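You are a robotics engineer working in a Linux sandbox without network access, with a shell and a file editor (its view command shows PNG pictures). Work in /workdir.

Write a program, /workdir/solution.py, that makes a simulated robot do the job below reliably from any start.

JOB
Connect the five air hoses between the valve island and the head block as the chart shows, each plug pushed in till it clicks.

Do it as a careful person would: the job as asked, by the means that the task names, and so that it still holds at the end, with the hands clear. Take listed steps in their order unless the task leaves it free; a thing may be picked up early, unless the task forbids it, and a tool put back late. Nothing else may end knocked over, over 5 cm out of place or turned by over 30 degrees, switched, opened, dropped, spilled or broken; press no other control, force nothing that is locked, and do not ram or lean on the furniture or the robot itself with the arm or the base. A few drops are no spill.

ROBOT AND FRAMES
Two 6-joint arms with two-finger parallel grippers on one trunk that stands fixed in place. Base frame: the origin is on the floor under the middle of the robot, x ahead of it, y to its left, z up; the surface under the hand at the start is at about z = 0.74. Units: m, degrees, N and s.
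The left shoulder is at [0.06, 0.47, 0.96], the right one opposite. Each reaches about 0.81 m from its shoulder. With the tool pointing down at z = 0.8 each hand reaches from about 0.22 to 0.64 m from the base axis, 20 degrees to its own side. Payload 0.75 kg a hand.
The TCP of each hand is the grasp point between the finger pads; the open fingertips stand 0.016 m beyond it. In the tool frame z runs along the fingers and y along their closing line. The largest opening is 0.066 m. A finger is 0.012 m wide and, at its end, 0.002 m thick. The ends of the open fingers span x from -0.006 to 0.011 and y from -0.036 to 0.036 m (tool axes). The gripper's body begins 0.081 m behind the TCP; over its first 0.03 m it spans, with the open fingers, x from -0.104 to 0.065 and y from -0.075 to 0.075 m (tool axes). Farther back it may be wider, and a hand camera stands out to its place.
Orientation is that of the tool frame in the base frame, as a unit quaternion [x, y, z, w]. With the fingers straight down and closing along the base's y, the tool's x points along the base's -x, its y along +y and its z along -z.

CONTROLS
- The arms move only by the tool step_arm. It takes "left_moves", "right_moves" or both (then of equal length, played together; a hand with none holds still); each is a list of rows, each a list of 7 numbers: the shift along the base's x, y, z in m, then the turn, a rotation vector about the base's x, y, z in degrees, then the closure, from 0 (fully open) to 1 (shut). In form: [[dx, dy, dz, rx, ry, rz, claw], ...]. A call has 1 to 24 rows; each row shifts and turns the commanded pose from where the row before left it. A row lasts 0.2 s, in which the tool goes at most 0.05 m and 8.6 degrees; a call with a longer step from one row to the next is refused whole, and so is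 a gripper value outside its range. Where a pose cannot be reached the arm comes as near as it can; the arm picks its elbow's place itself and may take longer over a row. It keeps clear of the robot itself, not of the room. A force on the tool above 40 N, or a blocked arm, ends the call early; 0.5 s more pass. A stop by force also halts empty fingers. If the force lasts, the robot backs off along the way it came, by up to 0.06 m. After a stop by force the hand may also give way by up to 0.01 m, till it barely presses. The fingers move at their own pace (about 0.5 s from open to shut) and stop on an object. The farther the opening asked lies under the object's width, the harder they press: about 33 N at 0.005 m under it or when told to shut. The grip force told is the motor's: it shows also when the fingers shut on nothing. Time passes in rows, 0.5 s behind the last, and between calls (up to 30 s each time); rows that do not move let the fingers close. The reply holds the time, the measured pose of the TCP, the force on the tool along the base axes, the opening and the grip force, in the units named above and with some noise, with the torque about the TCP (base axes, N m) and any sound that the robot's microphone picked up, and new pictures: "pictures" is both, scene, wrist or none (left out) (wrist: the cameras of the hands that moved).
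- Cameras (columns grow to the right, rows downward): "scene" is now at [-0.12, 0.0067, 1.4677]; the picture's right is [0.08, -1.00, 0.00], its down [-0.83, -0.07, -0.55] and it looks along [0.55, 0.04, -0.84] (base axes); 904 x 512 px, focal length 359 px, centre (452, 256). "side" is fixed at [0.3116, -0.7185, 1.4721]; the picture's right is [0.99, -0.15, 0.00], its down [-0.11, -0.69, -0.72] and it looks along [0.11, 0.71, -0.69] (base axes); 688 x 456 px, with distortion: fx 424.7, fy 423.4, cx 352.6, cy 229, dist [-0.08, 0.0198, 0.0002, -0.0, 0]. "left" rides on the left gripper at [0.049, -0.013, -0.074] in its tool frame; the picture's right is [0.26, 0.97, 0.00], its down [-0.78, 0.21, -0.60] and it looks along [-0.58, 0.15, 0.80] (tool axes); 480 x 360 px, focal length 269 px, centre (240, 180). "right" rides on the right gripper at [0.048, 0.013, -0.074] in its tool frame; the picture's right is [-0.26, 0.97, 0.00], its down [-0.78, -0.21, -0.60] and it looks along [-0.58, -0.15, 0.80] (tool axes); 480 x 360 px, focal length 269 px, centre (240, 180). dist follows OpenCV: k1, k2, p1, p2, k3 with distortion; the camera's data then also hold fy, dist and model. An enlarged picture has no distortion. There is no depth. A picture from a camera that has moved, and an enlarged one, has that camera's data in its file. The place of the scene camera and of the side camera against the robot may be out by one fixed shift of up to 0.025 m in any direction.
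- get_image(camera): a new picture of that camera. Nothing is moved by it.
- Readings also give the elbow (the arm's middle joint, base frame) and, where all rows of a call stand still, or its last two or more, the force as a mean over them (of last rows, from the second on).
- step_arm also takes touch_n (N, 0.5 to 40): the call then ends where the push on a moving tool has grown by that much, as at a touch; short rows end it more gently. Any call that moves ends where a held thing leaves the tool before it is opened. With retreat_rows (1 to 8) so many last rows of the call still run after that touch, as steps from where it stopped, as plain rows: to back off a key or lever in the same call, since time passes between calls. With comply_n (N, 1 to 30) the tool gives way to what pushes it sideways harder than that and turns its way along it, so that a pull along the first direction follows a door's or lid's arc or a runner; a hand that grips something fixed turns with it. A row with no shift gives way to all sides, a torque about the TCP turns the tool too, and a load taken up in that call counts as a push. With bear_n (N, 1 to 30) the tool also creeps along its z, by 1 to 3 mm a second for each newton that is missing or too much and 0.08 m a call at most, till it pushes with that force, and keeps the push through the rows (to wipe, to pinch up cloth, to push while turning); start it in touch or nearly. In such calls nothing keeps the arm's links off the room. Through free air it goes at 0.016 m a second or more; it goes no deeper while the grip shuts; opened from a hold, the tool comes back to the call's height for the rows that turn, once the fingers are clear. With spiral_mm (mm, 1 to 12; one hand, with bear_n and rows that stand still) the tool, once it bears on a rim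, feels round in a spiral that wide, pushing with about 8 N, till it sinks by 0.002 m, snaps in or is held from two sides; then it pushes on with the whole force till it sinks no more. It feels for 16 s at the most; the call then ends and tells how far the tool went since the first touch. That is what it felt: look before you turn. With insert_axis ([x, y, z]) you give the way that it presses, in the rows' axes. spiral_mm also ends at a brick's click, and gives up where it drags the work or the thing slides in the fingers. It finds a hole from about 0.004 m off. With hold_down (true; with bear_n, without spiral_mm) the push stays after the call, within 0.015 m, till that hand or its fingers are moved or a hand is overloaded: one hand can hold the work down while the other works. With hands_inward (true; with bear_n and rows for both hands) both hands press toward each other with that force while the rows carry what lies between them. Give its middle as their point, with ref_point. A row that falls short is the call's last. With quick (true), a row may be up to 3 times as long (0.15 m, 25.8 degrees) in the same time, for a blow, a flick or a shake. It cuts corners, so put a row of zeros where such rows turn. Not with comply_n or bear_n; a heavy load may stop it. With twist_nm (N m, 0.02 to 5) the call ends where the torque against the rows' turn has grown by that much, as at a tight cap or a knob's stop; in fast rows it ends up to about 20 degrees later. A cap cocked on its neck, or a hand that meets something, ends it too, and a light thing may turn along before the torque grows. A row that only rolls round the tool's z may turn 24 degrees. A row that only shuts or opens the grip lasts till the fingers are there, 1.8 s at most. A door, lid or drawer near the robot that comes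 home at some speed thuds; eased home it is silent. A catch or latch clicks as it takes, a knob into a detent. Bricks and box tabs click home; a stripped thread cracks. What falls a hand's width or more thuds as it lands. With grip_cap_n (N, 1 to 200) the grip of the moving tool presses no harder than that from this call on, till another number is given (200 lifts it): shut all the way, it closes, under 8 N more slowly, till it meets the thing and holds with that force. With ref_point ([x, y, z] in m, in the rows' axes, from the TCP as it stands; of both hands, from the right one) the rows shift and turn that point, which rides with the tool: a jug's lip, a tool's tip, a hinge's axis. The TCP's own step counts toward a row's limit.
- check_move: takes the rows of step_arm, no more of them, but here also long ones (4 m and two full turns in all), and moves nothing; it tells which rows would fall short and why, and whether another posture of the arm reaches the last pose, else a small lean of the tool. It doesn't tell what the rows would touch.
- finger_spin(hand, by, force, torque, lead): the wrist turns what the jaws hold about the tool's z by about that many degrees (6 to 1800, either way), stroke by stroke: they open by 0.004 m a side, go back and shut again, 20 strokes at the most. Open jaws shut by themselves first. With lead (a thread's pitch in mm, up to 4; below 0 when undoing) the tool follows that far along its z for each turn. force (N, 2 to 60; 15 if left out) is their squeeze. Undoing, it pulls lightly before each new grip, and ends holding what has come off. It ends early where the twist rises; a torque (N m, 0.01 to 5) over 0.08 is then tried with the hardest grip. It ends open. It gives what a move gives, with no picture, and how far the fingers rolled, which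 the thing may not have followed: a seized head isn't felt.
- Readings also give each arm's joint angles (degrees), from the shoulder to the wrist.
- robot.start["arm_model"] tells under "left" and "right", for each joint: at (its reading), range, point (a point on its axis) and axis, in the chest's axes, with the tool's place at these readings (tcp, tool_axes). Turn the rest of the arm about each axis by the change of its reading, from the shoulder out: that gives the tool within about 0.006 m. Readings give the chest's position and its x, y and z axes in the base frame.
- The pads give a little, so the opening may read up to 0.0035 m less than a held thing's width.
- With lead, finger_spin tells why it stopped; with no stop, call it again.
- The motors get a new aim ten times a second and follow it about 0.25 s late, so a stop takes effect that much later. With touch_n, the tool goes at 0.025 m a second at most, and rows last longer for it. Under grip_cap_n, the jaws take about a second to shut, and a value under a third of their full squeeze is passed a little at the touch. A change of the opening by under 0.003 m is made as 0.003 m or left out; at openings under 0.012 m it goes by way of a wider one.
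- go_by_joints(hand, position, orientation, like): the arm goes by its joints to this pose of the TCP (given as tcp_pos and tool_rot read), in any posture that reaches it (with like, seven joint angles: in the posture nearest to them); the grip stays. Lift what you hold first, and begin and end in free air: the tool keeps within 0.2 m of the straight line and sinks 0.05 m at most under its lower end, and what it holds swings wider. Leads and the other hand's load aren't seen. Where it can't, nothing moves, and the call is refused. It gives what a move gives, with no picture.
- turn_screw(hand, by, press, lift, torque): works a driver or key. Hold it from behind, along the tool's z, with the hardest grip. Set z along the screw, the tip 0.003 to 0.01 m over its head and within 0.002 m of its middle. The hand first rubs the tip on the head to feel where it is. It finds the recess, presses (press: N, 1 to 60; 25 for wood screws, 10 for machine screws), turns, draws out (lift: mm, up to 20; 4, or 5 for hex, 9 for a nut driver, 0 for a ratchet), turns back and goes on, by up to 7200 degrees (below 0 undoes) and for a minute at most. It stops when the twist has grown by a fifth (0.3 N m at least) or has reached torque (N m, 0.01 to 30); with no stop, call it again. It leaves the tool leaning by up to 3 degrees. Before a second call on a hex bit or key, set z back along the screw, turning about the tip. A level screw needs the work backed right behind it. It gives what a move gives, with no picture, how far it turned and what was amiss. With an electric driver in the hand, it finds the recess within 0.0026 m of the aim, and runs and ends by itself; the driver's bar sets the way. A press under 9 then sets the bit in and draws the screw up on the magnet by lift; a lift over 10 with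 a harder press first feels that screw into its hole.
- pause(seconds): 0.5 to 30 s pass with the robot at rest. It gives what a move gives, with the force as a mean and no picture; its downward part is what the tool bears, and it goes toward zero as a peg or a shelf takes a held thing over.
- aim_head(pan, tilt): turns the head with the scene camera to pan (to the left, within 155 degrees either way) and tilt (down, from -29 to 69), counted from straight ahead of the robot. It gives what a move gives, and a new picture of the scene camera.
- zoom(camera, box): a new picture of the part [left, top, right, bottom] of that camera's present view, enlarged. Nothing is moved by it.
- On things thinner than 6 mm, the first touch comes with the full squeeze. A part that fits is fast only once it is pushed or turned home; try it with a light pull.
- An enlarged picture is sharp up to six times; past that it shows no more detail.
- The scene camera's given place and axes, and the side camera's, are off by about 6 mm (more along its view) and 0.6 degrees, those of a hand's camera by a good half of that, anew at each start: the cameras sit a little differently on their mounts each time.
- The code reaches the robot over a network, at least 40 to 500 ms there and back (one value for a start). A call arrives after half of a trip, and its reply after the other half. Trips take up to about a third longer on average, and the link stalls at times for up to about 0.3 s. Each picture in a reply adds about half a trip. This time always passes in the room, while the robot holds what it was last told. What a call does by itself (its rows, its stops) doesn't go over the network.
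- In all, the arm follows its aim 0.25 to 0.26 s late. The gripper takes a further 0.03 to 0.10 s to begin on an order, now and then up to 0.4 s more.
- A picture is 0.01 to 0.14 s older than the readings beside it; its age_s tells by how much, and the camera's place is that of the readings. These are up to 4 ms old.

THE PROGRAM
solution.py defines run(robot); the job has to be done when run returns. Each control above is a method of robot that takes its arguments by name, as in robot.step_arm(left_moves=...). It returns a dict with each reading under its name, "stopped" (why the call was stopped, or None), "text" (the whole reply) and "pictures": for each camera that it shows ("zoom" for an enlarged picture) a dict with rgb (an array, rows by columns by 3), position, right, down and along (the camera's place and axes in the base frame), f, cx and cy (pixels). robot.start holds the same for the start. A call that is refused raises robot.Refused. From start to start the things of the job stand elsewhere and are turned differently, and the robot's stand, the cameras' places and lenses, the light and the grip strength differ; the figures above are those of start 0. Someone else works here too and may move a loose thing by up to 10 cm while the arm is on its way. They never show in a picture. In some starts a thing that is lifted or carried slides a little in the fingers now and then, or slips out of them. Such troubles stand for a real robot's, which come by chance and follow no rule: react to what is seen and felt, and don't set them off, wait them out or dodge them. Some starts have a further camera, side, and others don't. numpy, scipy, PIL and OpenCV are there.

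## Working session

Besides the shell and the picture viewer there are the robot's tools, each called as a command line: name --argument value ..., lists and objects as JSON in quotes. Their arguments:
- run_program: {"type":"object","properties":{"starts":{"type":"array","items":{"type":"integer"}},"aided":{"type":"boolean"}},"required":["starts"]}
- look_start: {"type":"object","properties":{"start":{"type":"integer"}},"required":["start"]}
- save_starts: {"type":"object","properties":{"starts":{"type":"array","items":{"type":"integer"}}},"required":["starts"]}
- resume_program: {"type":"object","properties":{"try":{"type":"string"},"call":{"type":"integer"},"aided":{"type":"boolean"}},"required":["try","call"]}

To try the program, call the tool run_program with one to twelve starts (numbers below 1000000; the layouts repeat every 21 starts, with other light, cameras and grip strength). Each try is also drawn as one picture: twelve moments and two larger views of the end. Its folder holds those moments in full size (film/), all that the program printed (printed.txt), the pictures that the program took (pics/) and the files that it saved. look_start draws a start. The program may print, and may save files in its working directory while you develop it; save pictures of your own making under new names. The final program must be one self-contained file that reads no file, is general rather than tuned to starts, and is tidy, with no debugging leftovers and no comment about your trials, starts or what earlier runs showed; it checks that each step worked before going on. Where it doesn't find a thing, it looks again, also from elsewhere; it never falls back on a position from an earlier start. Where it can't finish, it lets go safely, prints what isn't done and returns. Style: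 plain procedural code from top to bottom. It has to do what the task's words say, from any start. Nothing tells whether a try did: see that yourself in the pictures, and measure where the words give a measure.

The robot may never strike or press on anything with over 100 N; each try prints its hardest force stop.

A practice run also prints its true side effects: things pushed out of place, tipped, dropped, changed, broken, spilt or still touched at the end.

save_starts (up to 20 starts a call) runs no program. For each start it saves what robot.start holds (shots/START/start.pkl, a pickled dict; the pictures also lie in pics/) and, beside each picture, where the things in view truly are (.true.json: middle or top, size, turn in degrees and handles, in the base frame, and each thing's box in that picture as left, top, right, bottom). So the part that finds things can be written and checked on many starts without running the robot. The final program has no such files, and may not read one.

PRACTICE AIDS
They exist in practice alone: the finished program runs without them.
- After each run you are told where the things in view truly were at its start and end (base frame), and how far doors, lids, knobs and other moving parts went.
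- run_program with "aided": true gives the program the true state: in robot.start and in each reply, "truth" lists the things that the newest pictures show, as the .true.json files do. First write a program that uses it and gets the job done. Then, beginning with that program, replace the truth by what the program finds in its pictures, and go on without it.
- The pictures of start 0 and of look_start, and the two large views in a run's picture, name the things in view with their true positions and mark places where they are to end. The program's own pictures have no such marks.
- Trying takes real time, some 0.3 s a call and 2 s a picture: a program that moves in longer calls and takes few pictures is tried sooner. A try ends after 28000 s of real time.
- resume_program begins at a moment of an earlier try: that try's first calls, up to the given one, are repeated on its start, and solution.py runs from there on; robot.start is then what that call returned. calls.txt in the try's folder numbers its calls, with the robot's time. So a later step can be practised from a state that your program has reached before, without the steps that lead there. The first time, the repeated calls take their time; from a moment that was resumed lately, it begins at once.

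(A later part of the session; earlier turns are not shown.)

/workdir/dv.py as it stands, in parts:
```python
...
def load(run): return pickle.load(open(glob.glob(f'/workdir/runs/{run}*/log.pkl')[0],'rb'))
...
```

```bash
cd /workdir; grep -v -e "truth" runs/012_start35/trace.txt | cut -c1-150 | grep -v -e " step " | head -150
```

```text
   2    1.2 mount left [ 0.037  0.367 -0.548] 2.5660227090120316
   5    6.2 mount right [-0.408  1.268 -2.486] 2.5456058979034424
  10   14.9 {'red': {'valve': 0, 'head': 1}, 'blue': {'valve': 1, 'head': 0}, 'yellow': {'valve': 2, 'head': 4}, 'green': {'valve': 3, 'head': 2}, 'bl
  12   18.6 face left 0.28 0.44 [0.531 0.087 0.785] [-0.446  1.715  0.142]
  14   21.1  ring 0.42 1.0 [ 0.414 -1.332 -0.759] [-0.45   0.941  0.351]
  16   23.1  ring 0.43 1.0 [0.11  0.566 0.605] [-0.446  1.17   0.015]
  18   24.9  ring 0.43 1.0 [-0.254  0.544 -0.205] [-0.444  1.253 -0.194]
  20   26.9  ring 0.4 1.0 [-0.18   0.318  0.401] [-0.444  1.521 -0.278]
  22   28.8  ring 0.38 0.99 [-0.003  0.937  0.336] [-0.441  1.618 -0.484]
  26   38.1 face right 0.29 0.47 [ 0.528 -0.141  0.785] [-1.264  1.979 -1.009]
  28   40.8  ring 0.45 1.0 [1.66  0.903 1.22 ] [-1.256  0.731 -0.854]
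  30   42.7  ring 0.47 1.0 [ 0.563  0.066 -0.236] [-1.256  0.645 -0.734]
  32   44.6  ring 0.45 1.0 [-0.098  0.065 -0.364] [-1.256  0.837 -0.897]
  34   46.5  ring 0.45 1.0 [ 0.215 -0.441 -0.414] [-1.257  0.837 -0.815]
  36   48.4  ring 0.42 1.0 [ 0.35   0.099 -0.283] [-1.253  0.649 -1.197]
  38   53.4 shift [-0.003  0.011  0.   ]
  41   60.4 grasp right blue [ 0.474 -0.253  0.747] -96 [20. 22. 12.] 0.007831122269725491
  44   65.7  lying 1.7 [ 0.478 -0.246  0.747] [-2.045  5.342 -0.119] [ 0.59  -1.086 -0.006]
  46   68.0  lying 1.68 [ 0.476 -0.246  0.746] [ 0.195  4.204 -0.988] [-0.011 -0.854 -0.   ]
  48   70.5  lying 1.52 [ 0.475 -0.246  0.747] [-0.934  0.361  1.195] [ 0.7   -0.976 -0.006]
  51   75.4  closed 0.0128 [ 2.428 -0.    13.921]
  53   77.3  held 1.25 [ 2.784 -0.195 13.665] [20.197 -0.934] 0.0128
  58   86.8  ring 0.44 1.0 [ 0.913 -0.8   -0.206] [-1.256  0.739 -0.771]
  58   86.8  held 1.4 [ 2.623 -0.293 13.907] [21.634 -1.338] 0.0128
  60   89.1  ring 0.5 0.95 [-0.139  0.142  0.266] [-1.255  0.667 -0.86 ]
  60   89.1  held 1.33 [ 2.597 -0.29  13.973] [21.742 -1.204] 0.0128
  60   89.1  lined [-14.693   1.971   0.975] 0.7379286704863179
  67   99.9   press 2 [ 3.438 -0.59  -0.422] [-9.0, -6.8, 1.4] 
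  68  101.2   press 4 [ 4.666 -0.809 -0.375] [-8.6, -4.1, 1.2] 
  69  102.5   press 7 [ 7.293 -1.076 -0.524] [-13.2, -6.3, 1.3] 
  70  103.8   press 10 [ 8.866 -1.353 -0.674] [-15.3, -2.0, 1.4] 
  71  105.1   press 13 [ 9.338 -1.626 -0.821] [-18.8, -2.1, 1.4] 
  72  106.7   press 16 [13.566 -1.496 -0.874] [-21.9, -5.3, -1.7] ['heard: snap']
  73  108.0   press 0 [13.366 -0.653 -0.574] [1.4, 2.0, 0.2] 
  75  110.8 DONE blue head
  79  119.1 grasp left blue [0.49  0.248 0.747] 96 [0. 0. 0.] 0.0024445194013227346
  82  124.9  lying 1.51 [0.495 0.25  0.747] [-0.095 -2.433  0.121] [7.445 1.913 0.07 ]
  84  127.2  lying 1.49 [0.495 0.248 0.746] [ 0.985 -1.021 -1.063] [ 5.331 -0.026 -0.03 ]
  86  129.7  lying 1.21 [0.494 0.246 0.746] [-1.184 -1.433  0.011] [9.755 1.368 0.045]
  89  134.8  closed 0.0129 [ 3.289  0.    10.937]
  90  136.7  lay down [0.446 0.226 0.789]
  99  153.5 grasp left blue [0.446 0.231 0.747] 60 [ 0. 22.  0.] 0.012884526285922557
 102  158.2  lying 1.56 [0.453 0.229 0.748] [-2.202 -3.863  1.039] [ 3.931 -3.791 -0.066]
 104  160.7  lying 1.55 [0.451 0.226 0.748] [-2.672 -5.065 -0.259] [ 3.882 -3.22  -0.038]
 106  163.1  lying 1.3 [0.45  0.225 0.748] [-1.459 -1.382  0.741] [ 2.976 -1.909 -0.006]
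 109  168.3  closed 0.0128 [ 2.609  0.    11.922]
 111  170.2  held 1.33 [ 3.645  0.218 11.488] [23.312  0.202] 0.0128
 116  179.2  ring 0.39 0.9 [-0.091 -0.579 -0.48 ] [-0.448  1.094  0.127]
 116  179.2  held 1.34 [ 3.437  0.314 11.758] [22.8   0.65] 0.0128
 118  181.7  ring 0.37 0.94 [ 0.181  0.512 -0.043] [-0.448  1.09   0.138]
 118  181.7  held 1.29 [ 3.69   0.129 11.36 ] [23.143  0.042] 0.0128
 118  181.7  lined [-16.752  -1.393  -0.239] 0.8885544689250878
 125  192.3   press 2 [ 3.17   0.139 -0.005] [-6.4, 3.7, 1.5] 
 126  193.6   press 4 [3.747 0.199 0.05 ] [-7.0, 1.1, 2.0] 
 127  194.9   press 7 [ 5.798  0.184 -0.051] [-9.5, 1.8, 0.8] 
 128  196.3   press 10 [ 6.994  0.343 -0.26 ] [-16.4, 3.5, 0.8] 
 129  197.6   press 13 [ 8.147  0.307 -0.15 ] [-19.2, 3.4, 1.5] 
 130  198.8   press 16 [11.693  0.675 -0.06 ] [-17.0, -0.5, -2.9] ['heard: snap']
 131  200.1   press 0 [12.398  0.184 -0.051] [0.9, 0.9, -2.5] 
 133  203.1 DONE blue valve
 137  210.9 grasp left green [0.462 0.148 0.747] 84 [ 0. 22. -6.] 0.0022050851173517384
 140  216.4  lying 1.43 [0.471 0.147 0.747] [-0.358 -1.156  0.245] [ 5.436 -2.759 -0.1  ]
 142  218.5  lying 1.41 [0.469 0.143 0.748] [-1.589 -5.396  0.791] [ 2.943 -4.122 -0.112]
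 144  220.9  lying 1.24 [0.468 0.142 0.749] [-0.908 -1.351  0.865] [ 1.897 -3.744 -0.073]
 147  226.2  closed 0.0094 [ 4.041  0.    21.561]
 153  237.3 grasp left green [0.478 0.153 0.747] 78 [  0.  22. -12.] 0.0027316637918262145
 156  242.7  lying 1.31 [0.49  0.15  0.741] [ 0.748 -1.126 -5.844] [-7.052 -2.05   0.189]
 158  244.8  lying 1.12 [0.484 0.146 0.742] [-1.619 -2.065  0.456] [-9.547  1.279  0.018]
 158  244.8 grasp left green [0.484 0.146 0.742] 81 [-10.  22. -12.] 0.003908903057830763
 162  250.3  lying 1.26 [0.485 0.147 0.749] [-4.498 -3.69   7.135] [ 8.448 -2.733 -0.14 ]
 162  250.3 grasp left green [0.485 0.147 0.749] 84 [-10.  22. -12.] 0.005206660022933688
 166  255.5  lying 1.32 [0.487 0.147 0.75 ] [-2.237 -5.158  1.573] [ 1.559 -1.901 -0.026]
 168  257.7  lying 1.31 [0.486 0.146 0.747] [-0.349 -0.248 -3.217] [ 2.579 -2.961 -0.066]
 170  260.1  lying 0.86 [0.487 0.152 0.743] [ 1.586  6.033 -4.486] [7.356 6.264 0.408]
 173  266.9  closed 0.0136 [-5.571 -0.    24.21 ]
 175  268.8  held 1.02 [-7.067  0.879 19.427] [18.977  2.435] 0.0133
 175  268.8  lay down [0.446 0.178 0.786]
 184  285.6 grasp left green [0.437 0.194 0.747] 84 [ 0. 22.  0.] 0.012271682739619875
 187  291.1  lying 1.32 [0.448 0.193 0.749] [ 0.814 -6.225  1.993] [ 3.667 -1.184 -0.03 ]
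 189  293.3  lying 1.11 [0.447 0.189 0.75 ] [ 1.392 -7.797  1.485] [-3.656  4.563 -0.146]
 191  295.6  lying 0.88 [0.447 0.185 0.753] [-0.346 -3.819  3.024] [-6.309 -2.286  0.111]
```

```bash
cd /workdir; for s in 0 33 34; do echo == $s; grep -e grasp -e closed -e lined -e press -e DONE -e lay -e STOP runs/012_start$s/trace.txt | cut -c1-120 | awk '/press/ && !/snap/ && !/press (7|0) /{next}{print}'; done
```

```text
== 0
  41   71.1 grasp right blue [ 0.43  -0.237  0.747] -108 [ 0. 22.  0.] 0.003890802243529737
  51   89.0  closed 0.0127 [ 1.934 -0.    13.147]
  60  105.3  lined [-18.346   0.36   -0.519] 1.8253228785260884
  69  121.1   press 7 [ 6.877 -0.692 -0.276] [-11.3, -2.9, 1.3] 
  72  125.5   press 16 [12.928 -0.836 -0.468] [-22.2, -4.0, 0.4] ['heard: snap']
  73  127.0   press 0 [12.703 -0.568 -0.227] [-4.2, -2.8, -2.0] 
  75  130.6 DONE blue head
  79  139.7 grasp left blue [0.546 0.276 0.747] 48 [-20.  22.  -6.] 0.0023564579765229417
  84  147.4 grasp left blue [0.554 0.267 0.748] 52 [-20.  22. -12.] -0.0009008195128340922
  95  166.2  closed 0.0132 [ 3.797  0.    13.004]
 104  180.5  lined [-14.933  -0.007  -0.155] 0.505807370975695
 113  195.7   press 7 [ 5.232  0.694 -1.956] [-13.2, 2.5, 0.2] 
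 118  203.4   press 22 [13.706  0.335 -0.092] [-24.7, 4.1, 0.0] ['heard: snap']
 119  204.9   press 0 [13.78   0.281 -0.342] [-0.6, -0.3, 2.7] 
 121  208.2 DONE blue valve
 125  216.4 grasp left green [0.38  0.192 0.747] 96 [ 0. 22.  0.] 0.06203997759824291
 135  234.1  closed 0.0127 [ 2.471 -0.    12.41 ]
 144  250.5  lined [-16.753   1.3    -1.766] 1.1826948986051955
 153  265.7   press 7 [ 6.9    0.643 -0.262] [-14.2, 5.7, 0.4] 
 157  271.8   press 19 [13.197  0.324 -0.363] [-27.2, 10.6, -0.2] ['heard: snap']
 158  273.3   press 0 [12.996  0.445 -0.363] [1.6, -2.0, -2.1] 
 160  276.6 DONE green valve
== 33
  41   60.4 grasp right blue [ 0.487 -0.235  0.747] -90 [20. 22. 12.] 0.004795944976551093
  51   75.0  closed 0.0133 [ 3.36  -0.    16.312]
  53   76.9  lay down [ 0.436 -0.226  0.793]
  62   93.5 grasp right blue [ 0.429 -0.235  0.747] -84 [ 0. 22.  0.] 0.02167261288574898
  72  108.6  closed 0.0128 [ 3.141 -0.    12.285]
  81  122.8  lined [-17.39   -0.874  -1.482] 0.3879529857707727
  90  136.2   press 7 [ 6.889 -0.507 -0.634] [-10.8, -2.7, 0.7] 
  93  140.1   press 16 [12.616 -0.576 -0.685] [-19.1, -4.4, -2.1] ['heard: snap']
  94  141.4   press 0 [12.691 -0.402 -0.631] [-2.0, -2.6, -2.3] 
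  96  144.4 DONE blue head
 100  152.7 grasp left blue [0.53  0.267 0.747] 66 [ 0.  0. -6.] 0.006245720090661048
 105  159.9 grasp left blue [0.53  0.258 0.744] 70 [  0.   0. -18.] 0.0053610594779804795
 116  175.0  closed 0.0136 [ 2.168  0.    13.161]
 117  176.9  lay down [0.426 0.232 0.791]
 126  193.1 grasp left blue [0.429 0.244 0.747] 48 [ 0. 22.  0.] 0.03905240933454869
 136  206.8  closed 0.0127 [ 2.91   0.    12.948]
 145  219.7  lined [-17.3     0.027  -1.26 ] 0.4388598626246197
 154  232.9   press 7 [ 5.355  0.294 -0.054] [-12.9, 4.8, 1.5] 
 157  236.7   press 16 [13.375  0.263 -0.016] [-16.4, -0.1, -2.6] ['heard: snap']
 158  238.0   press 0 [13.076  0.175 -0.013] [0.3, -0.2, -3.8] 
 160  241.0 DONE blue valve
 164  248.3 grasp left green [0.469 0.224 0.747] 90 [-10.  22.  -6.] 0.0007457254547597082
 174  263.7  closed 0.0128 [ 4.102 -0.    13.756]
 183  277.6  lined [-16.56    1.338  -1.817] 0.4410212946343765
 192  290.6   press 7 [ 7.166  0.295 -0.162] [-16.0, 8.4, 0.9] 
 195  294.5   press 16 [13.066  0.412 -0.163] [-16.7, 2.6, -1.6] ['heard: snap']
 196  295.8   press 0 [13.09   0.26  -0.417] [4.4, -6.8, 2.5] 
 198  298.6 DONE green valve
== 34
  41   56.8 grasp right blue [ 0.475 -0.275  0.747] -90 [ 0. 22. 12.] -0.0002557872154313502
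  46   64.3 grasp right blue [ 0.466 -0.279  0.739] -98 [10. 22. 12.] 0.00046895377414842097
  57   78.5  closed 0.0129 [ 1.962 -0.    16.429]
  59   80.3  lay down [ 0.402 -0.324  0.784]
  68   96.3 grasp right blue [ 0.409 -0.327  0.747] -78 [ 0. 22.  0.] 0.057816476187948856
  78  110.2  closed 0.0126 [ 2.908 -0.    13.341]
  87  123.1  lined [-16.988   0.403  -0.985] 0.43019165426632383
  96  135.4   press 7 [ 5.761  0.162 -0.593] [-7.4, -0.1, -2.0] 
  99  138.9   press 16 [12.712  0.345 -1.194] [-19.2, -3.0, -2.6] ['heard: snap']
 100  140.1   press 0 [12.414  0.114 -0.691] [-1.2, -1.8, -3.0] 
 102  142.9 DONE blue head
 106  150.4 grasp left blue [0.505 0.175 0.747] 72 [-20.  22. -12.] -0.002879392931626821
 116  164.4  closed 0.0129 [ 4.087  0.    14.269]
 125  176.4  lined [-17.977  -0.603  -0.716] 0.36130378676147473
 134  188.6   press 7 [ 3.748 -0.271 -0.27 ] [-9.9, 2.3, -0.6] 
 137  192.2   press 16 [12.395 -0.369 -0.314] [-17.5, 0.4, -2.6] ['heard: snap']
 138  193.3   press 0 [12.239 -0.268  0.087] [-0.2, 1.2, -0.7] 
 140  196.1 DONE blue valve
 144  202.9 grasp right green [ 0.441 -0.389  0.747] -90 [ 0. 22.  0.] 0.044702096472030176
 154  217.0  closed 0.0126 [ 3.43  -0.    13.276]
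 163  230.4  lined [-15.735   0.074  -0.7  ] 0.3950638285270761
 172  242.3   press 7 [ 4.064  0.395 -0.897] [-12.7, -2.7, -1.0] 
 176  247.1   press 19 [12.764  0.492 -1.002] [-19.6, 2.5, -2.7] ['heard: snap']
 177  248.3   press 0 [12.067  0.322 -0.498] [0.7, -1.1, -4.5] 
 179  251.1 DONE green head
```

```bash
cd /workdir; python3 dv.py 012_start35 118 137 140 142 144 153 156 166 170 175 184 191; python3 - <<'E'
import sys;sys.path.insert(0,'/workdir')
import pickle
L,E=pickle.load(open('/workdir/runs/012_start35/log.pkl','rb'))
for e in L[128:]:
    T=[t for t in e.get('truth',[]) if t['name']=='blue plug' and t['centre'][1]>0]
    h=[l for l in e['text'].split('\n') if l.startswith('heard')]
    if e['pics'] or h or abs(max(e.get('left_wrist_force',[0]),key=abs))>9: print(e['n'],e.get('t'),[(t['centre'],t['yaw']) for t in T] if e['pics'] else '',h,e.get('left_wrist_force'),e.get('left_tcp_pos'))
E
```

```text
128 196.3  [] [-16.4, 3.5, 0.8] [0.5124, 0.1282, 0.7932]
129 197.6  [] [-19.2, 3.4, 1.5] [0.5136, 0.1281, 0.7934]
130 198.8  ['heard: snap'] [-17.0, -0.5, -2.9] [0.5171, 0.1285, 0.7934]
136 None [([0.52, 0.134, 0.78], -90.0)] [] None None
139 216.4  [] [9.1, -9.2, -1.6] [0.4472, 0.1104, 0.8502]
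140 None [([0.52, 0.134, 0.78], -90.0)] [] None None
142 None [([0.52, 0.134, 0.78], -90.0)] [] None None
144 None [([0.52, 0.134, 0.779], -89.0)] [] None None
145 223.2  [] [2.6, -4.6, 10.2] [0.4661, 0.1318, 0.7741]
146 225.1  [] [-1.4, -3.1, 16.5] [0.4662, 0.1321, 0.7729]
147 226.2  [] [-0.6, -0.8, 14.7] [0.4711, 0.1366, 0.7714]
152 None [([0.518, 0.135, 0.78], -92.0)] [] None None
156 None [([0.518, 0.135, 0.78], -92.0)] [] None None
158 None [([0.518, 0.135, 0.78], -92.0)] [] None None
162 None [([0.518, 0.135, 0.78], -92.0)] [] None None
166 None [([0.518, 0.135, 0.78], -92.0)] [] None None
168 None [([0.518, 0.135, 0.78], -92.0)] [] None None
170 None [([0.519, 0.135, 0.777], -89.0)] [] None None
171 262.9  [] [-13.2, 5.3, 17.8] [0.4795, 0.1308, 0.7767]
172 265.2  [] [-7.1, -5.1, 21.3] [0.4795, 0.1327, 0.7678]
173 266.9  ['heard: pop'] [-6.8, -1.2, 18.0] [0.4807, 0.1378, 0.7615]
175 None [([0.513, 0.137, 0.761], -147.0)] [] None None
183 None [([0.481, 0.162, 0.747], -123.0)] [] None None
187 None [([0.481, 0.162, 0.747], -123.0)] [] None None
189 None [([0.481, 0.162, 0.747], -123.0)] [] None None
191 None [([0.481, 0.162, 0.747], -123.0)] [] None NoneTraceback (most recent call last):
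  File "/workdir/dv.py", line 34, in <module>
    else: ims.append(drawn(L,E,int(a)))
                     ~~~~~^^^^^^^^^^^^
  File "/workdir/dv.py", line 12, in drawn
    im=rgb(L[n]);im=(255*(im/255.)**gam).astype('uint8')
  File "/workdir/dv.py", line 9, in rgb
    def rgb(e): return cv2.imdecode(list(e['pics'].values())[0]['jpg'],cv2.IMREAD_UNCHANGED)
                                    ~~~~~~~~~~~~~~~~~~~~~~~~^^^
IndexError: list index out of range
```

View /workdir/view/a.png

```text
The path /workdir/view/a.png does not exist. Please provide a valid path.
```

```bash
cd /workdir; python3 dv.py 012_start35 136 140 142 144 152 156 166 170 175 183 187 191
```

```text
(no output)
```

View /workdir/view/a.png

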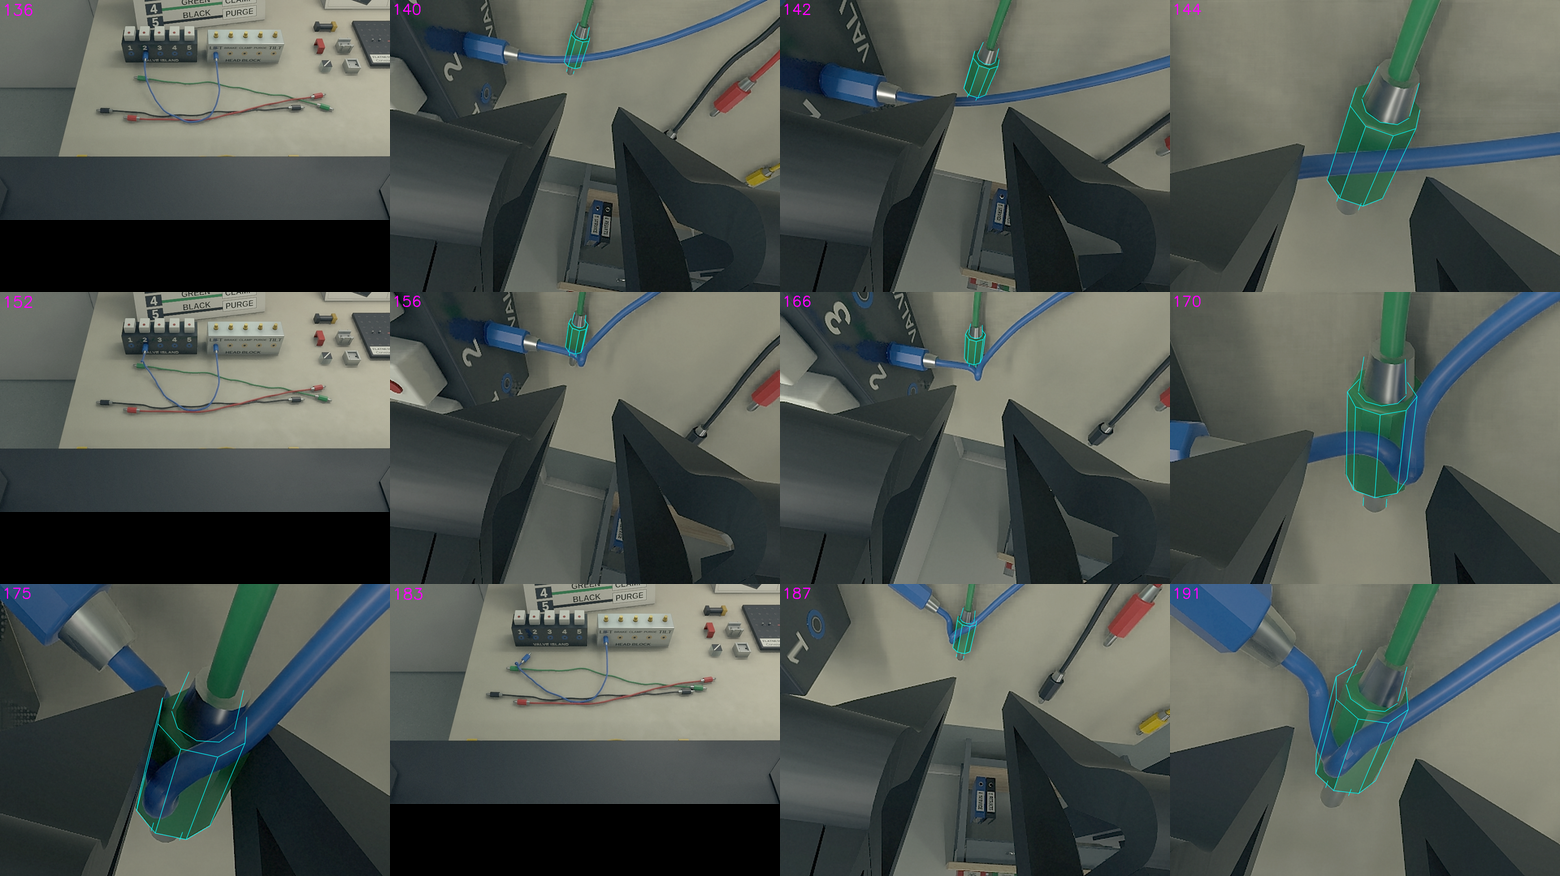

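```bash
cd /workdir; ls; wc -l src/*.py; cat build.py devtail.py
```

```text
a4.py
an1.py
an2.pkl
an2.py
an3.py
base_exp.py
base_q.py
build.py
dev.py
devtail.py
dv.py
exp.py
exph.py
kin.py
lg.py
mont.py
pics
runs
shots
solution.py
src
start0
t1.py
t2.py
t3.py
t4.py
t5.py
tools_truth.py
v1.py
view
vis0.py
   53 src/a_head.py
   69 src/b_geom.py
  116 src/c_scene.py
   71 src/d_chart.py
  145 src/e_fit.py
  156 src/f_arm.py
  150 src/g_site.py
  163 src/h_pick.py
   93 src/i_insert.py
   66 src/j_run.py
 1082 total
import sys,glob,re
src=''.join(open(f).read() for f in sorted(glob.glob('/workdir/src/*.py')))
if sys.argv[1]=='final':
    out=''.join(l for l in src.splitlines(True) if not l.strip().startswith('DEBUG('))
else:
    opt=dict(MAX_ENDS=99,MAX_T=1800,LOUD=0);opt.update(a.split('=') for a in sys.argv[2:])
    out=src+open('/workdir/devtail.py').read()+''.join(f'{k} = {v}\n' for k,v in opt.items())
open('/workdir/solution.py','w').write(out)
compile(out,'solution.py','exec')


# ================= development harness
import pickle, time, traceback
np.set_printoptions(precision=3, suppress=True, linewidth=220)
LOG, EVENTS, STATE = [], [], {"t": 0, "done": 0}
OUT = open("trace.txt", "w")
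class Quit(Exception): pass
def note(*a, loud=False):
    line = "%4d %6.1f " % (len(LOG) - 1, STATE["t"]) + " ".join(str(x) for x in a)
    OUT.write(line + "\n"); OUT.flush()
    if loud: print(line)
def held_truth(reply):
    return ""
def DEBUG(kind, *a, **k):
    if kind == "say": note(*a, loud=a[0] in ("STOP",) and LOUD)
    elif kind == "press":
        r = a[2]; note("  press", a[0], a[1], r["left_wrist_force"] if r["left_gripper_width"] < .02 else r["right_wrist_force"], [l for l in r["text"].split("\n") if l.startswith("heard")] or "")
    elif kind == "done":
        STATE["done"] += 1; note("DONE", *a)
        if STATE["done"] >= MAX_ENDS: raise Quit()
    elif kind == "fit":
        pic = k.pop("pic"); place, frame = k["start"]; st = k["step"]
        place, frame = place + st[:3], turn(st[3:]) @ frame
        o = k.pop("outline"); e, w = o((pic["position"] - place) @ frame)
        EVENTS.append(dict(k, kind="fit", name=o.__name__, n=len(LOG) - 1, cam={x: v for x, v in pic.items() if x != "rgb"}, edges=place + e @ frame.T, end=(place, frame)))
    elif kind == "rings":
        pic = k.pop("pic"); place, frame = k["start"]; st = k["step"]
        place, frame = place + st[:3], turn(st[3:6]) @ frame
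        c = [round_x(0., r, np.linspace(0, 2 * np.pi, 25)) + o * Y for r in RING_RADII for o in k["offsets"]]
        e = np.concatenate([np.stack([x[:-1], x[1:]], 1)[::2] for x in c])
        EVENTS.append(dict(k, kind="fit", name="rings", n=len(LOG) - 1, cam={x: v for x, v in pic.items() if x != "rgb"}, edges=place + e @ frame.T, end=(place, frame)))
    else: EVENTS.append(dict(k, kind=kind, n=len(LOG) - 1))
class Proxy:
    def __init__(s, robot): s.robot = robot; s.start = robot.start; s.Refused = robot.Refused; s.keep("start", {}, robot.start)
    def keep(s, name, kw, r):
        d = {k: v for k, v in r.items() if k != "pictures"}
        d["pics"] = {c: {**p, "rgb": None, "jpg": cv2.imencode(".png", p["rgb"], [cv2.IMWRITE_PNG_COMPRESSION, 1])[1]} for c, p in r.get("pictures", {}).items()}
        d["n"] = len(LOG); d["call"] = (name, kw); LOG.append(d); STATE["t"] = r.get("t", STATE["t"])
        if "truth" in r and name in ("zoom", "get_image") and kw.get("camera") != "scene":
            T = [t for t in r["truth"] if t["name"].endswith("plug") and t["centre"][2] > 0.765]
            if T: note("   truth", *["%s %s yaw %s tilt %s" % (t["name"][:-5], t["centre"], t["yaw"], t["tilt"]) for t in T][:3])
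        if STATE["t"] > MAX_T: raise Quit()
    def __getattr__(s, name):
        def f(**kw):
            r = getattr(s.robot, name)(**kw); s.keep(name, kw, r); return r
        return f
job = run
def run(robot):
    t0 = time.time()
    try: job(Proxy(robot))
    except Quit: print("quit")
    except Exception: note(traceback.format_exc(), loud=True)
    finally:
        print("ends", STATE["done"], "t", STATE["t"], "real", round(time.time() - t0), "cpu", round(time.process_time()))
        pickle.dump((LOG, EVENTS), open("log.pkl", "wb"))
```

```bash
cd /workdir; cat src/a_head.py src/b_geom.py src/c_scene.py src/d_chart.py
```

```text
"""Connect the five air hoses between the valve island and the head block as the chart shows.

The scene camera finds the ports, reads the chart and finds the loose plugs. The hand cameras
measure plugs and ports by fitting edge models to their pictures. Each plug is levelled in front
of its port, led in along the port's axis and pushed until it clicks.
"""
import itertools

import cv2
import numpy as np
from scipy.linalg import block_diag
from scipy.optimize import least_squares, linear_sum_assignment
from scipy.spatial.transform import Rotation

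X, Y, Z = np.eye(3)
DEGREE = np.pi / 180

# The room and the parts (m). A plug's frame has x toward its tip, a port's has x into the block.
TABLE = 0.74
TABLE_MIDDLE, TABLE_HALF_SIZE = np.array([0.39, 0.0, 0.7469]), (0.22, 0.52)
PORT_HEIGHT = 0.040
PORT_PITCH = 0.042
FACE_HALF_WIDTH, FACE_TOP = 0.107, 0.036
BLOCK_TOPS = {"valve": 0.065, "head": 0.055}
RING_RADII = (0.00793, 0.0052)
PLUG_RADIUS = 0.0075
PLUG_REST = 0.0069
BODY_REAR, BODY_FRONT, PLUG_TIP = -0.014, 0.010, 0.022
HOSE_REACH = 0.56

# Colours as a share of the table's brightness in red, green and blue.
TINTS = {
    "red": (0.99, 0.37, 0.41),
    "blue": (0.31, 0.54, 1.10),
    "yellow": (1.14, 0.97, 0.25),
    "green": (0.31, 0.75, 0.55),
}
COLOURS = (*TINTS, "black")
RING_COLOURS = {"valve": "blue", "head": "yellow"}
FAINTEST_RING = 0.03

# The robot: the joints that move, their friction as a dead band, and their stiffness (N m per rad).
JOINTS = [0, 1, 3, 4, 5, 6]
PLAY = np.radians([0.25, 0.66, 0.40, 0.14, 0.11, 0.28])
STIFFNESS = np.array([60.0, 265.0, 227.0, 60.0, 140.0, 11.0])
LONGEST_LEAD = 0.068
BASE_PLATE = np.array([[-0.3, -0.6, 0.6], [0.18, 0.6, 0.833]])
WIDE_OPEN, PLUG_OPEN = 0.066, 0.024
FINGER_MIDDLE = 0.0037
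CAMERA_AXES = ("right", "down", "along")

# The hand leans back by this much over a plug, so that it clears the block.
GRASP_TILT = 22 * DEGREE


# ---------------------------------------------------------------- geometry

def unit(vector):
    return vector / np.maximum(np.linalg.norm(vector, axis=-1, keepdims=True), 1e-12)


def turn(vector):
    return Rotation.from_rotvec(vector).as_matrix()


def turn_vector(matrix):
    return Rotation.from_matrix(matrix).as_rotvec()


def heading(yaw):
    return np.array([np.cos(yaw), np.sin(yaw), 0.0])


def bearing(vector):
    return np.arctan2(vector[1], vector[0])


def project(pic, points):
    local = (np.asarray(points) - pic["position"]) @ np.array([pic["right"], pic["down"], pic["along"]]).T
    return pic["f"] * local[..., :2] / np.maximum(local[..., 2:], 1e-3) + [pic["cx"], pic["cy"]]


def sight(pic, points):
    return unit(points - pic["position"])


def box_round(pic, points, margin=0.0):
    """The part of a picture that holds these points, for the zoom."""
    pixels = project(pic, np.reshape(points, (-1, 3)))
    size = np.array(pic["rgb"].shape[1::-1])
    low = np.clip(pixels.min(axis=0) - margin, 0, size - 40)
    high = np.clip(pixels.max(axis=0) + margin, low + 40, size)
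    return [*low.tolist(), *high.tolist()]


def corners(low, high):
    return np.stack(np.meshgrid(*zip(low, high)), axis=-1).reshape(-1, 3)


def frame_along(axis, side):
    """The frame with this x axis whose y axis is nearest to side."""
    up = unit(np.cross(axis, side))
    return np.column_stack([unit(axis), np.cross(up, unit(axis)), up])


def level_frame(yaw):
    return turn(yaw * Z)


def hand_rotation(yaw=0.0, tilt=0.0, lean=0.0):
    """Fingers down, then tipped toward the heading yaw by tilt and to its left by lean."""
    return turn(yaw * Z) @ turn(lean * X) @ turn((np.pi - tilt) * Y)


def distance(a, b):
    return float(np.linalg.norm(a - b))


def clearance(points, box):
    """The least distance of some points from a box, below zero inside it."""
    beyond = np.maximum(box[0] - points, points - box[1])
    return (np.linalg.norm(np.maximum(beyond, 0), axis=-1) + np.minimum(beyond.max(axis=-1), 0)).min()


# ---------------------------------------------------------------- finding things in pictures

def sample(image, pixels):
    flat = (pixels - 0.5).reshape(len(pixels), -1, 2).astype(np.float32)
    values = cv2.remap(image, flat, None, cv2.INTER_LINEAR, borderMode=cv2.BORDER_REPLICATE)
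    return values.reshape(pixels.shape[:-1] + image.shape[2:])


def plane_view(pic, middle, across, down, half_size, step=0.001):
    """A plane as seen square on: its picture, the point behind each pixel, and where it is in view."""
    columns, rows = (np.arange(-half, half + step / 2, step) for half in half_size)
    points = middle + columns[None, :, None] * across + rows[:, None, None] * down
    pixels = project(pic, points)
    scale = np.linalg.norm(project(pic, middle + step * across) - project(pic, middle))
    image = cv2.GaussianBlur(pic["rgb"].astype(np.float32), (0, 0), min(3.0, 0.3 + 0.3 * scale))
    in_view = ((pixels > 0) & (pixels < pic["rgb"].shape[1::-1])).all(axis=-1)
    return sample(image, pixels), points, in_view


def white_of(rgb):
    """The colour of the bright, plain surface that fills most of a picture."""
    pixels = rgb.reshape(-1, 3)[::7].astype(np.float32)
    level = pixels.min(axis=1)
    low, high = np.percentile(level, (70, 90))
    return np.median(pixels[(level >= low) & (level <= high)], axis=0) + 1


def paint(image, colour):
    """How much each pixel of a white-balanced picture has this colour, from 0 to 1."""
    if colour == "black":
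        dark = np.clip((0.58 - image.max(axis=-1)) / 0.3, 0, 1)
        return dark * (1 - np.max([paint(image, other) for other in TINTS], axis=0))
    tint = np.float32(TINTS[colour]) - np.float32(np.mean(TINTS[colour]))
    chroma = image - image.mean(axis=-1, keepdims=True)
    along = chroma @ unit(tint)
    aside = np.linalg.norm(chroma - along[..., None] * unit(tint), axis=-1)
    share = (along - aside) / np.linalg.norm(tint) / (0.4 + 0.6 * image.mean(axis=-1) / np.mean(TINTS[colour]))
    return np.clip((share - 0.2) / 0.35, 0, 1)


def ring_response(image, colour):
    """High at the middle of a coloured port ring, in a view with 1 mm pixels."""
    tint = unit(np.float32(TINTS[colour]) - np.float32(np.mean(TINTS[colour])))
    chroma = np.log(image + 15) @ tint
    rows, columns = np.mgrid[-13:14, -13:14]
    radius = np.hypot(rows, columns)

    def mean_over(zone):
        return cv2.filter2D(chroma, -1, (zone / zone.sum()).astype(np.float32))

    ring = (radius > 5.5) & (radius < 8)
    quarters = (rows > abs(columns), -rows > abs(columns), columns >= abs(rows), -columns >= abs(rows))
    steps = [mean_over(ring & part) - mean_over((radius > 10) & (radius < 13) & part) for part in quarters]
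    outer = np.sort(steps, axis=0)[:3].mean(axis=0)
    return np.minimum(outer, mean_over(ring) - mean_over(radius < 3.5))


def find_port_row(pic, colour, middle, down, half_size):
    """Five rings in a row, searched in a plane: their middles from left to right, and how clear the faintest is."""
    image, points, in_view = plane_view(pic, middle, -Y, down, half_size)
    response = cv2.GaussianBlur(ring_response(image, colour) * in_view, (0, 0), 0.8)
    tops = np.argwhere(response == cv2.dilate(response, np.ones((21, 21))))
    tops = tops[np.argsort(-response[tuple(tops.T)])[:16]]
    places, strengths = points[tuple(tops.T)], response[tuple(tops.T)]
    best, row = 0.0, None
    for left, right in itertools.permutations(places, 2):
        if abs(left[1] - right[1] - 4 * PORT_PITCH) < PORT_PITCH and abs((left - right) @ down) < 0.06:
            misses = np.linalg.norm(np.linspace(left, right, 5)[:, None] - places, axis=-1)
            nearest = misses.argmin(axis=1)
            if misses.min(axis=1).max() < 0.008 and strengths[nearest].min() > best:
                best, row = strengths[nearest].min(), places[nearest]
    return row, float(best)


def zone_mean(mask, spots, along, aside):
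    """The mean of a mask over a rectangle (mm) that rides on each spot (column, row, angle)."""
    a, b = (grid.ravel() for grid in np.meshgrid(np.arange(along[0], along[1] + 1, 2), aside))
    cos, sin = np.cos(spots[:, 2:]), np.sin(spots[:, 2:])
    pixels = np.stack([spots[:, :1] + a * cos - b * sin, spots[:, 1:2] + a * sin + b * cos], axis=-1)
    return sample(mask, pixels + 0.5).mean(axis=1)


def find_plugs(pic, colour, middle, half_size, hose_length=0.0):
    """Plugs of this colour on the level of middle, with so much hose showing, the clearest first."""
    image, points, in_view = plane_view(pic, middle, X, Y, half_size)
    mask = (paint(image / white_of(pic["rgb"]), colour) * in_view).astype(np.float32)
    blobs = cv2.GaussianBlur(mask, (0, 0), 4) - cv2.GaussianBlur(mask, (0, 0), 16)
    lines = (mask - cv2.morphologyEx(mask, cv2.MORPH_OPEN, np.ones((11, 11))) > 0.4).astype(np.uint8)
    _, parts, stats, _ = cv2.connectedComponentsWithStats(cv2.dilate(lines, np.ones((9, 9))))
    spans = np.r_[0, np.hypot(stats[1:, cv2.CC_STAT_WIDTH], stats[1:, cv2.CC_STAT_HEIGHT])] / 1000
    long_hose = (spans[parts] >= hose_length).astype(np.float32)
    shifts = np.stack(np.meshgrid(np.arange(-6, 7, 2), np.arange(-6, 7, 2), np.radians(np.arange(0, 360, 6))), -1)
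    plugs = []
    for _ in range(24):
        row, column = np.unravel_index(blobs.argmax(), blobs.shape)
        if blobs[row, column] < 0.25:
            break
        cv2.circle(blobs, (int(column), int(row)), 12, 0, -1)
        spots = shifts.reshape(-1, 3) + (column, row, 0)
        body = np.mean([zone_mean(mask, spots, (-10, 10), (side,)) ** 0.5 for side in (-5, 0, 5)], axis=0) ** 2
        flanks = [zone_mean(mask, spots, (-12, 12), (side * 12, side * 15)) for side in (-1, 1)]
        nose = zone_mean(mask, spots, (18, 34), (-4, 0, 4))
        lanes = np.array([zone_mean(mask, spots, (-42, -26), (side,)) for side in range(-10, 11, 2)])
        hose = np.clip(1.3 * (lanes[4:7] - np.maximum(lanes[1:4], lanes[7:10])).max(axis=0), 0, 1)
        hose *= zone_mean(long_hose, spots, (-42, -26), (0,))
        score = body * (1 - 0.7 * np.min(flanks, axis=0) - 0.2 * np.max(flanks, axis=0)) * (1 - 0.5 * nose)
        score *= 0.3 + 0.7 * hose
        best = score.argmax()
        axis = heading(spots[best, 2])
        centre = points[0, 0] + np.r_[spots[best, :2] / 1000, 0] - axis * (BODY_FRONT + BODY_REAR) / 2
        plugs.append({"centre": centre, "frame": level_frame(spots[best, 2]), "score": float(score[best])})
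    plugs.sort(key=lambda plug: -plug["score"])
    return [plug for i, plug in enumerate(plugs) if plug["score"] > 0.4
            and all(np.linalg.norm(plug["centre"] - other["centre"]) > 0.02 for other in plugs[:i])]


# ---------------------------------------------------------------- reading the chart

def find_bar(mask):
    """The left and right end of the largest straight, slender bar in a mask, or None."""
    solid = cv2.morphologyEx((mask > 0.5).astype(np.uint8), cv2.MORPH_OPEN, np.ones((6, 6)))
    outlines = cv2.findContours(solid, cv2.RETR_EXTERNAL, cv2.CHAIN_APPROX_NONE)[0]
    for outline in sorted(outlines, key=cv2.contourArea, reverse=True):
        box = cv2.minAreaRect(outline)
        thickness, length = sorted(box[1])
        if length > max(100, 12 * thickness) and cv2.contourArea(outline) > 0.7 * thickness * length:
            points = cv2.boxPoints(box)
            return points[np.argsort(points[:, 0])].reshape(2, 2, 2).mean(axis=1) + 0.5
    return None


def lettering(image, light_on_dark):
    """The writing in a patch, cut to its bounds and brought to one size, for comparison."""
    grey = image.mean(axis=-1) * (1 if light_on_dark else -1)
    ground, peak = np.percentile(grey, (30, 95))
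    ink = np.clip((grey - ground) / max(peak - ground, 1e-3), 0, 1).astype(np.float32)
    strokes = cv2.morphologyEx((ink > 0.5).astype(np.uint8), cv2.MORPH_OPEN, np.ones((3, 3)))
    count, parts, stats, _ = cv2.connectedComponentsWithStats(strokes)
    rim = np.unique(np.r_[parts[0], parts[-1]])
    keep = [i for i in range(1, count) if i not in rim and stats[i, cv2.CC_STAT_HEIGHT] > 0.15 * len(ink)]
    if not keep:
        return np.zeros(64 * 24)
    left, top, width, height = cv2.boundingRect(np.isin(parts, keep).astype(np.uint8))
    shape = cv2.resize(ink[top:top + height, left:left + width], (64, 24), interpolation=cv2.INTER_AREA)
    shape = cv2.GaussianBlur(shape, (0, 0), 1.2).ravel()
    return unit(shape - shape.mean())


def port_labels(pic, ports, light_on_dark):
    along = unit(ports[-1] - ports[0])
    patches = [plane_view(pic, port + 0.0235 * Z, along, -Z, (0.021, 0.0135), 0.00025)[0] for port in ports]
    return np.array([lettering(patch, light_on_dark) for patch in patches])


def read_chart(pic, labels):
    """For each hose colour, the port of each block whose label the chart shows; None if it is unclear."""
    image = pic["rgb"].astype(np.float32)
    balanced = cv2.GaussianBlur(image, (0, 0), 1) / white_of(image)
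    bars = [find_bar(paint(balanced, colour)) for colour in TINTS]
    if any(bar is None for bar in bars):
        return None
    heights = np.mean(bars, axis=1)[:, 1]
    gaps = np.diff(np.sort(heights))
    lines = np.r_[0, np.cumsum(np.round(gaps / max(gaps.min(), 1)))][np.argsort(np.argsort(heights))].tolist()
    grid = np.float32([(end, line) for line in lines for end in (0, 1)])
    warp = cv2.findHomography(grid, np.reshape(bars, (-1, 2)))[0]
    if warp is None or max(lines) > 4:
        return None

    def patch(source, start, end, line, half_height):
        places = np.meshgrid(np.arange(start, end, 0.004), line + np.arange(-half_height, half_height, 0.016))
        return sample(source, cv2.perspectiveTransform(np.stack(places, axis=-1), warp))

    free = [line for line in range(int(max(lines)) - 4, 5) if line not in lines]
    lines.append(max(free, key=lambda line: patch(paint(balanced, "black"), 0.05, 0.95, line, 0.05).mean()))
    plan = {colour: {} for colour in COLOURS}
    for block, span in (("valve", (-0.25, -0.03)), ("head", (1.01, 1.6))):
        written = np.array([lettering(patch(image, *span, line - 0.1, 0.46), block == "valve") for line in lines])
        likeness = written @ labels[block].T
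        rows, ports = linear_sum_assignment(-likeness)
        if np.sort(likeness[rows, ports])[1] < 0.5:
            return None
        for colour, port in zip(COLOURS, ports):
            plan[colour][block] = int(port)
    return plan
```

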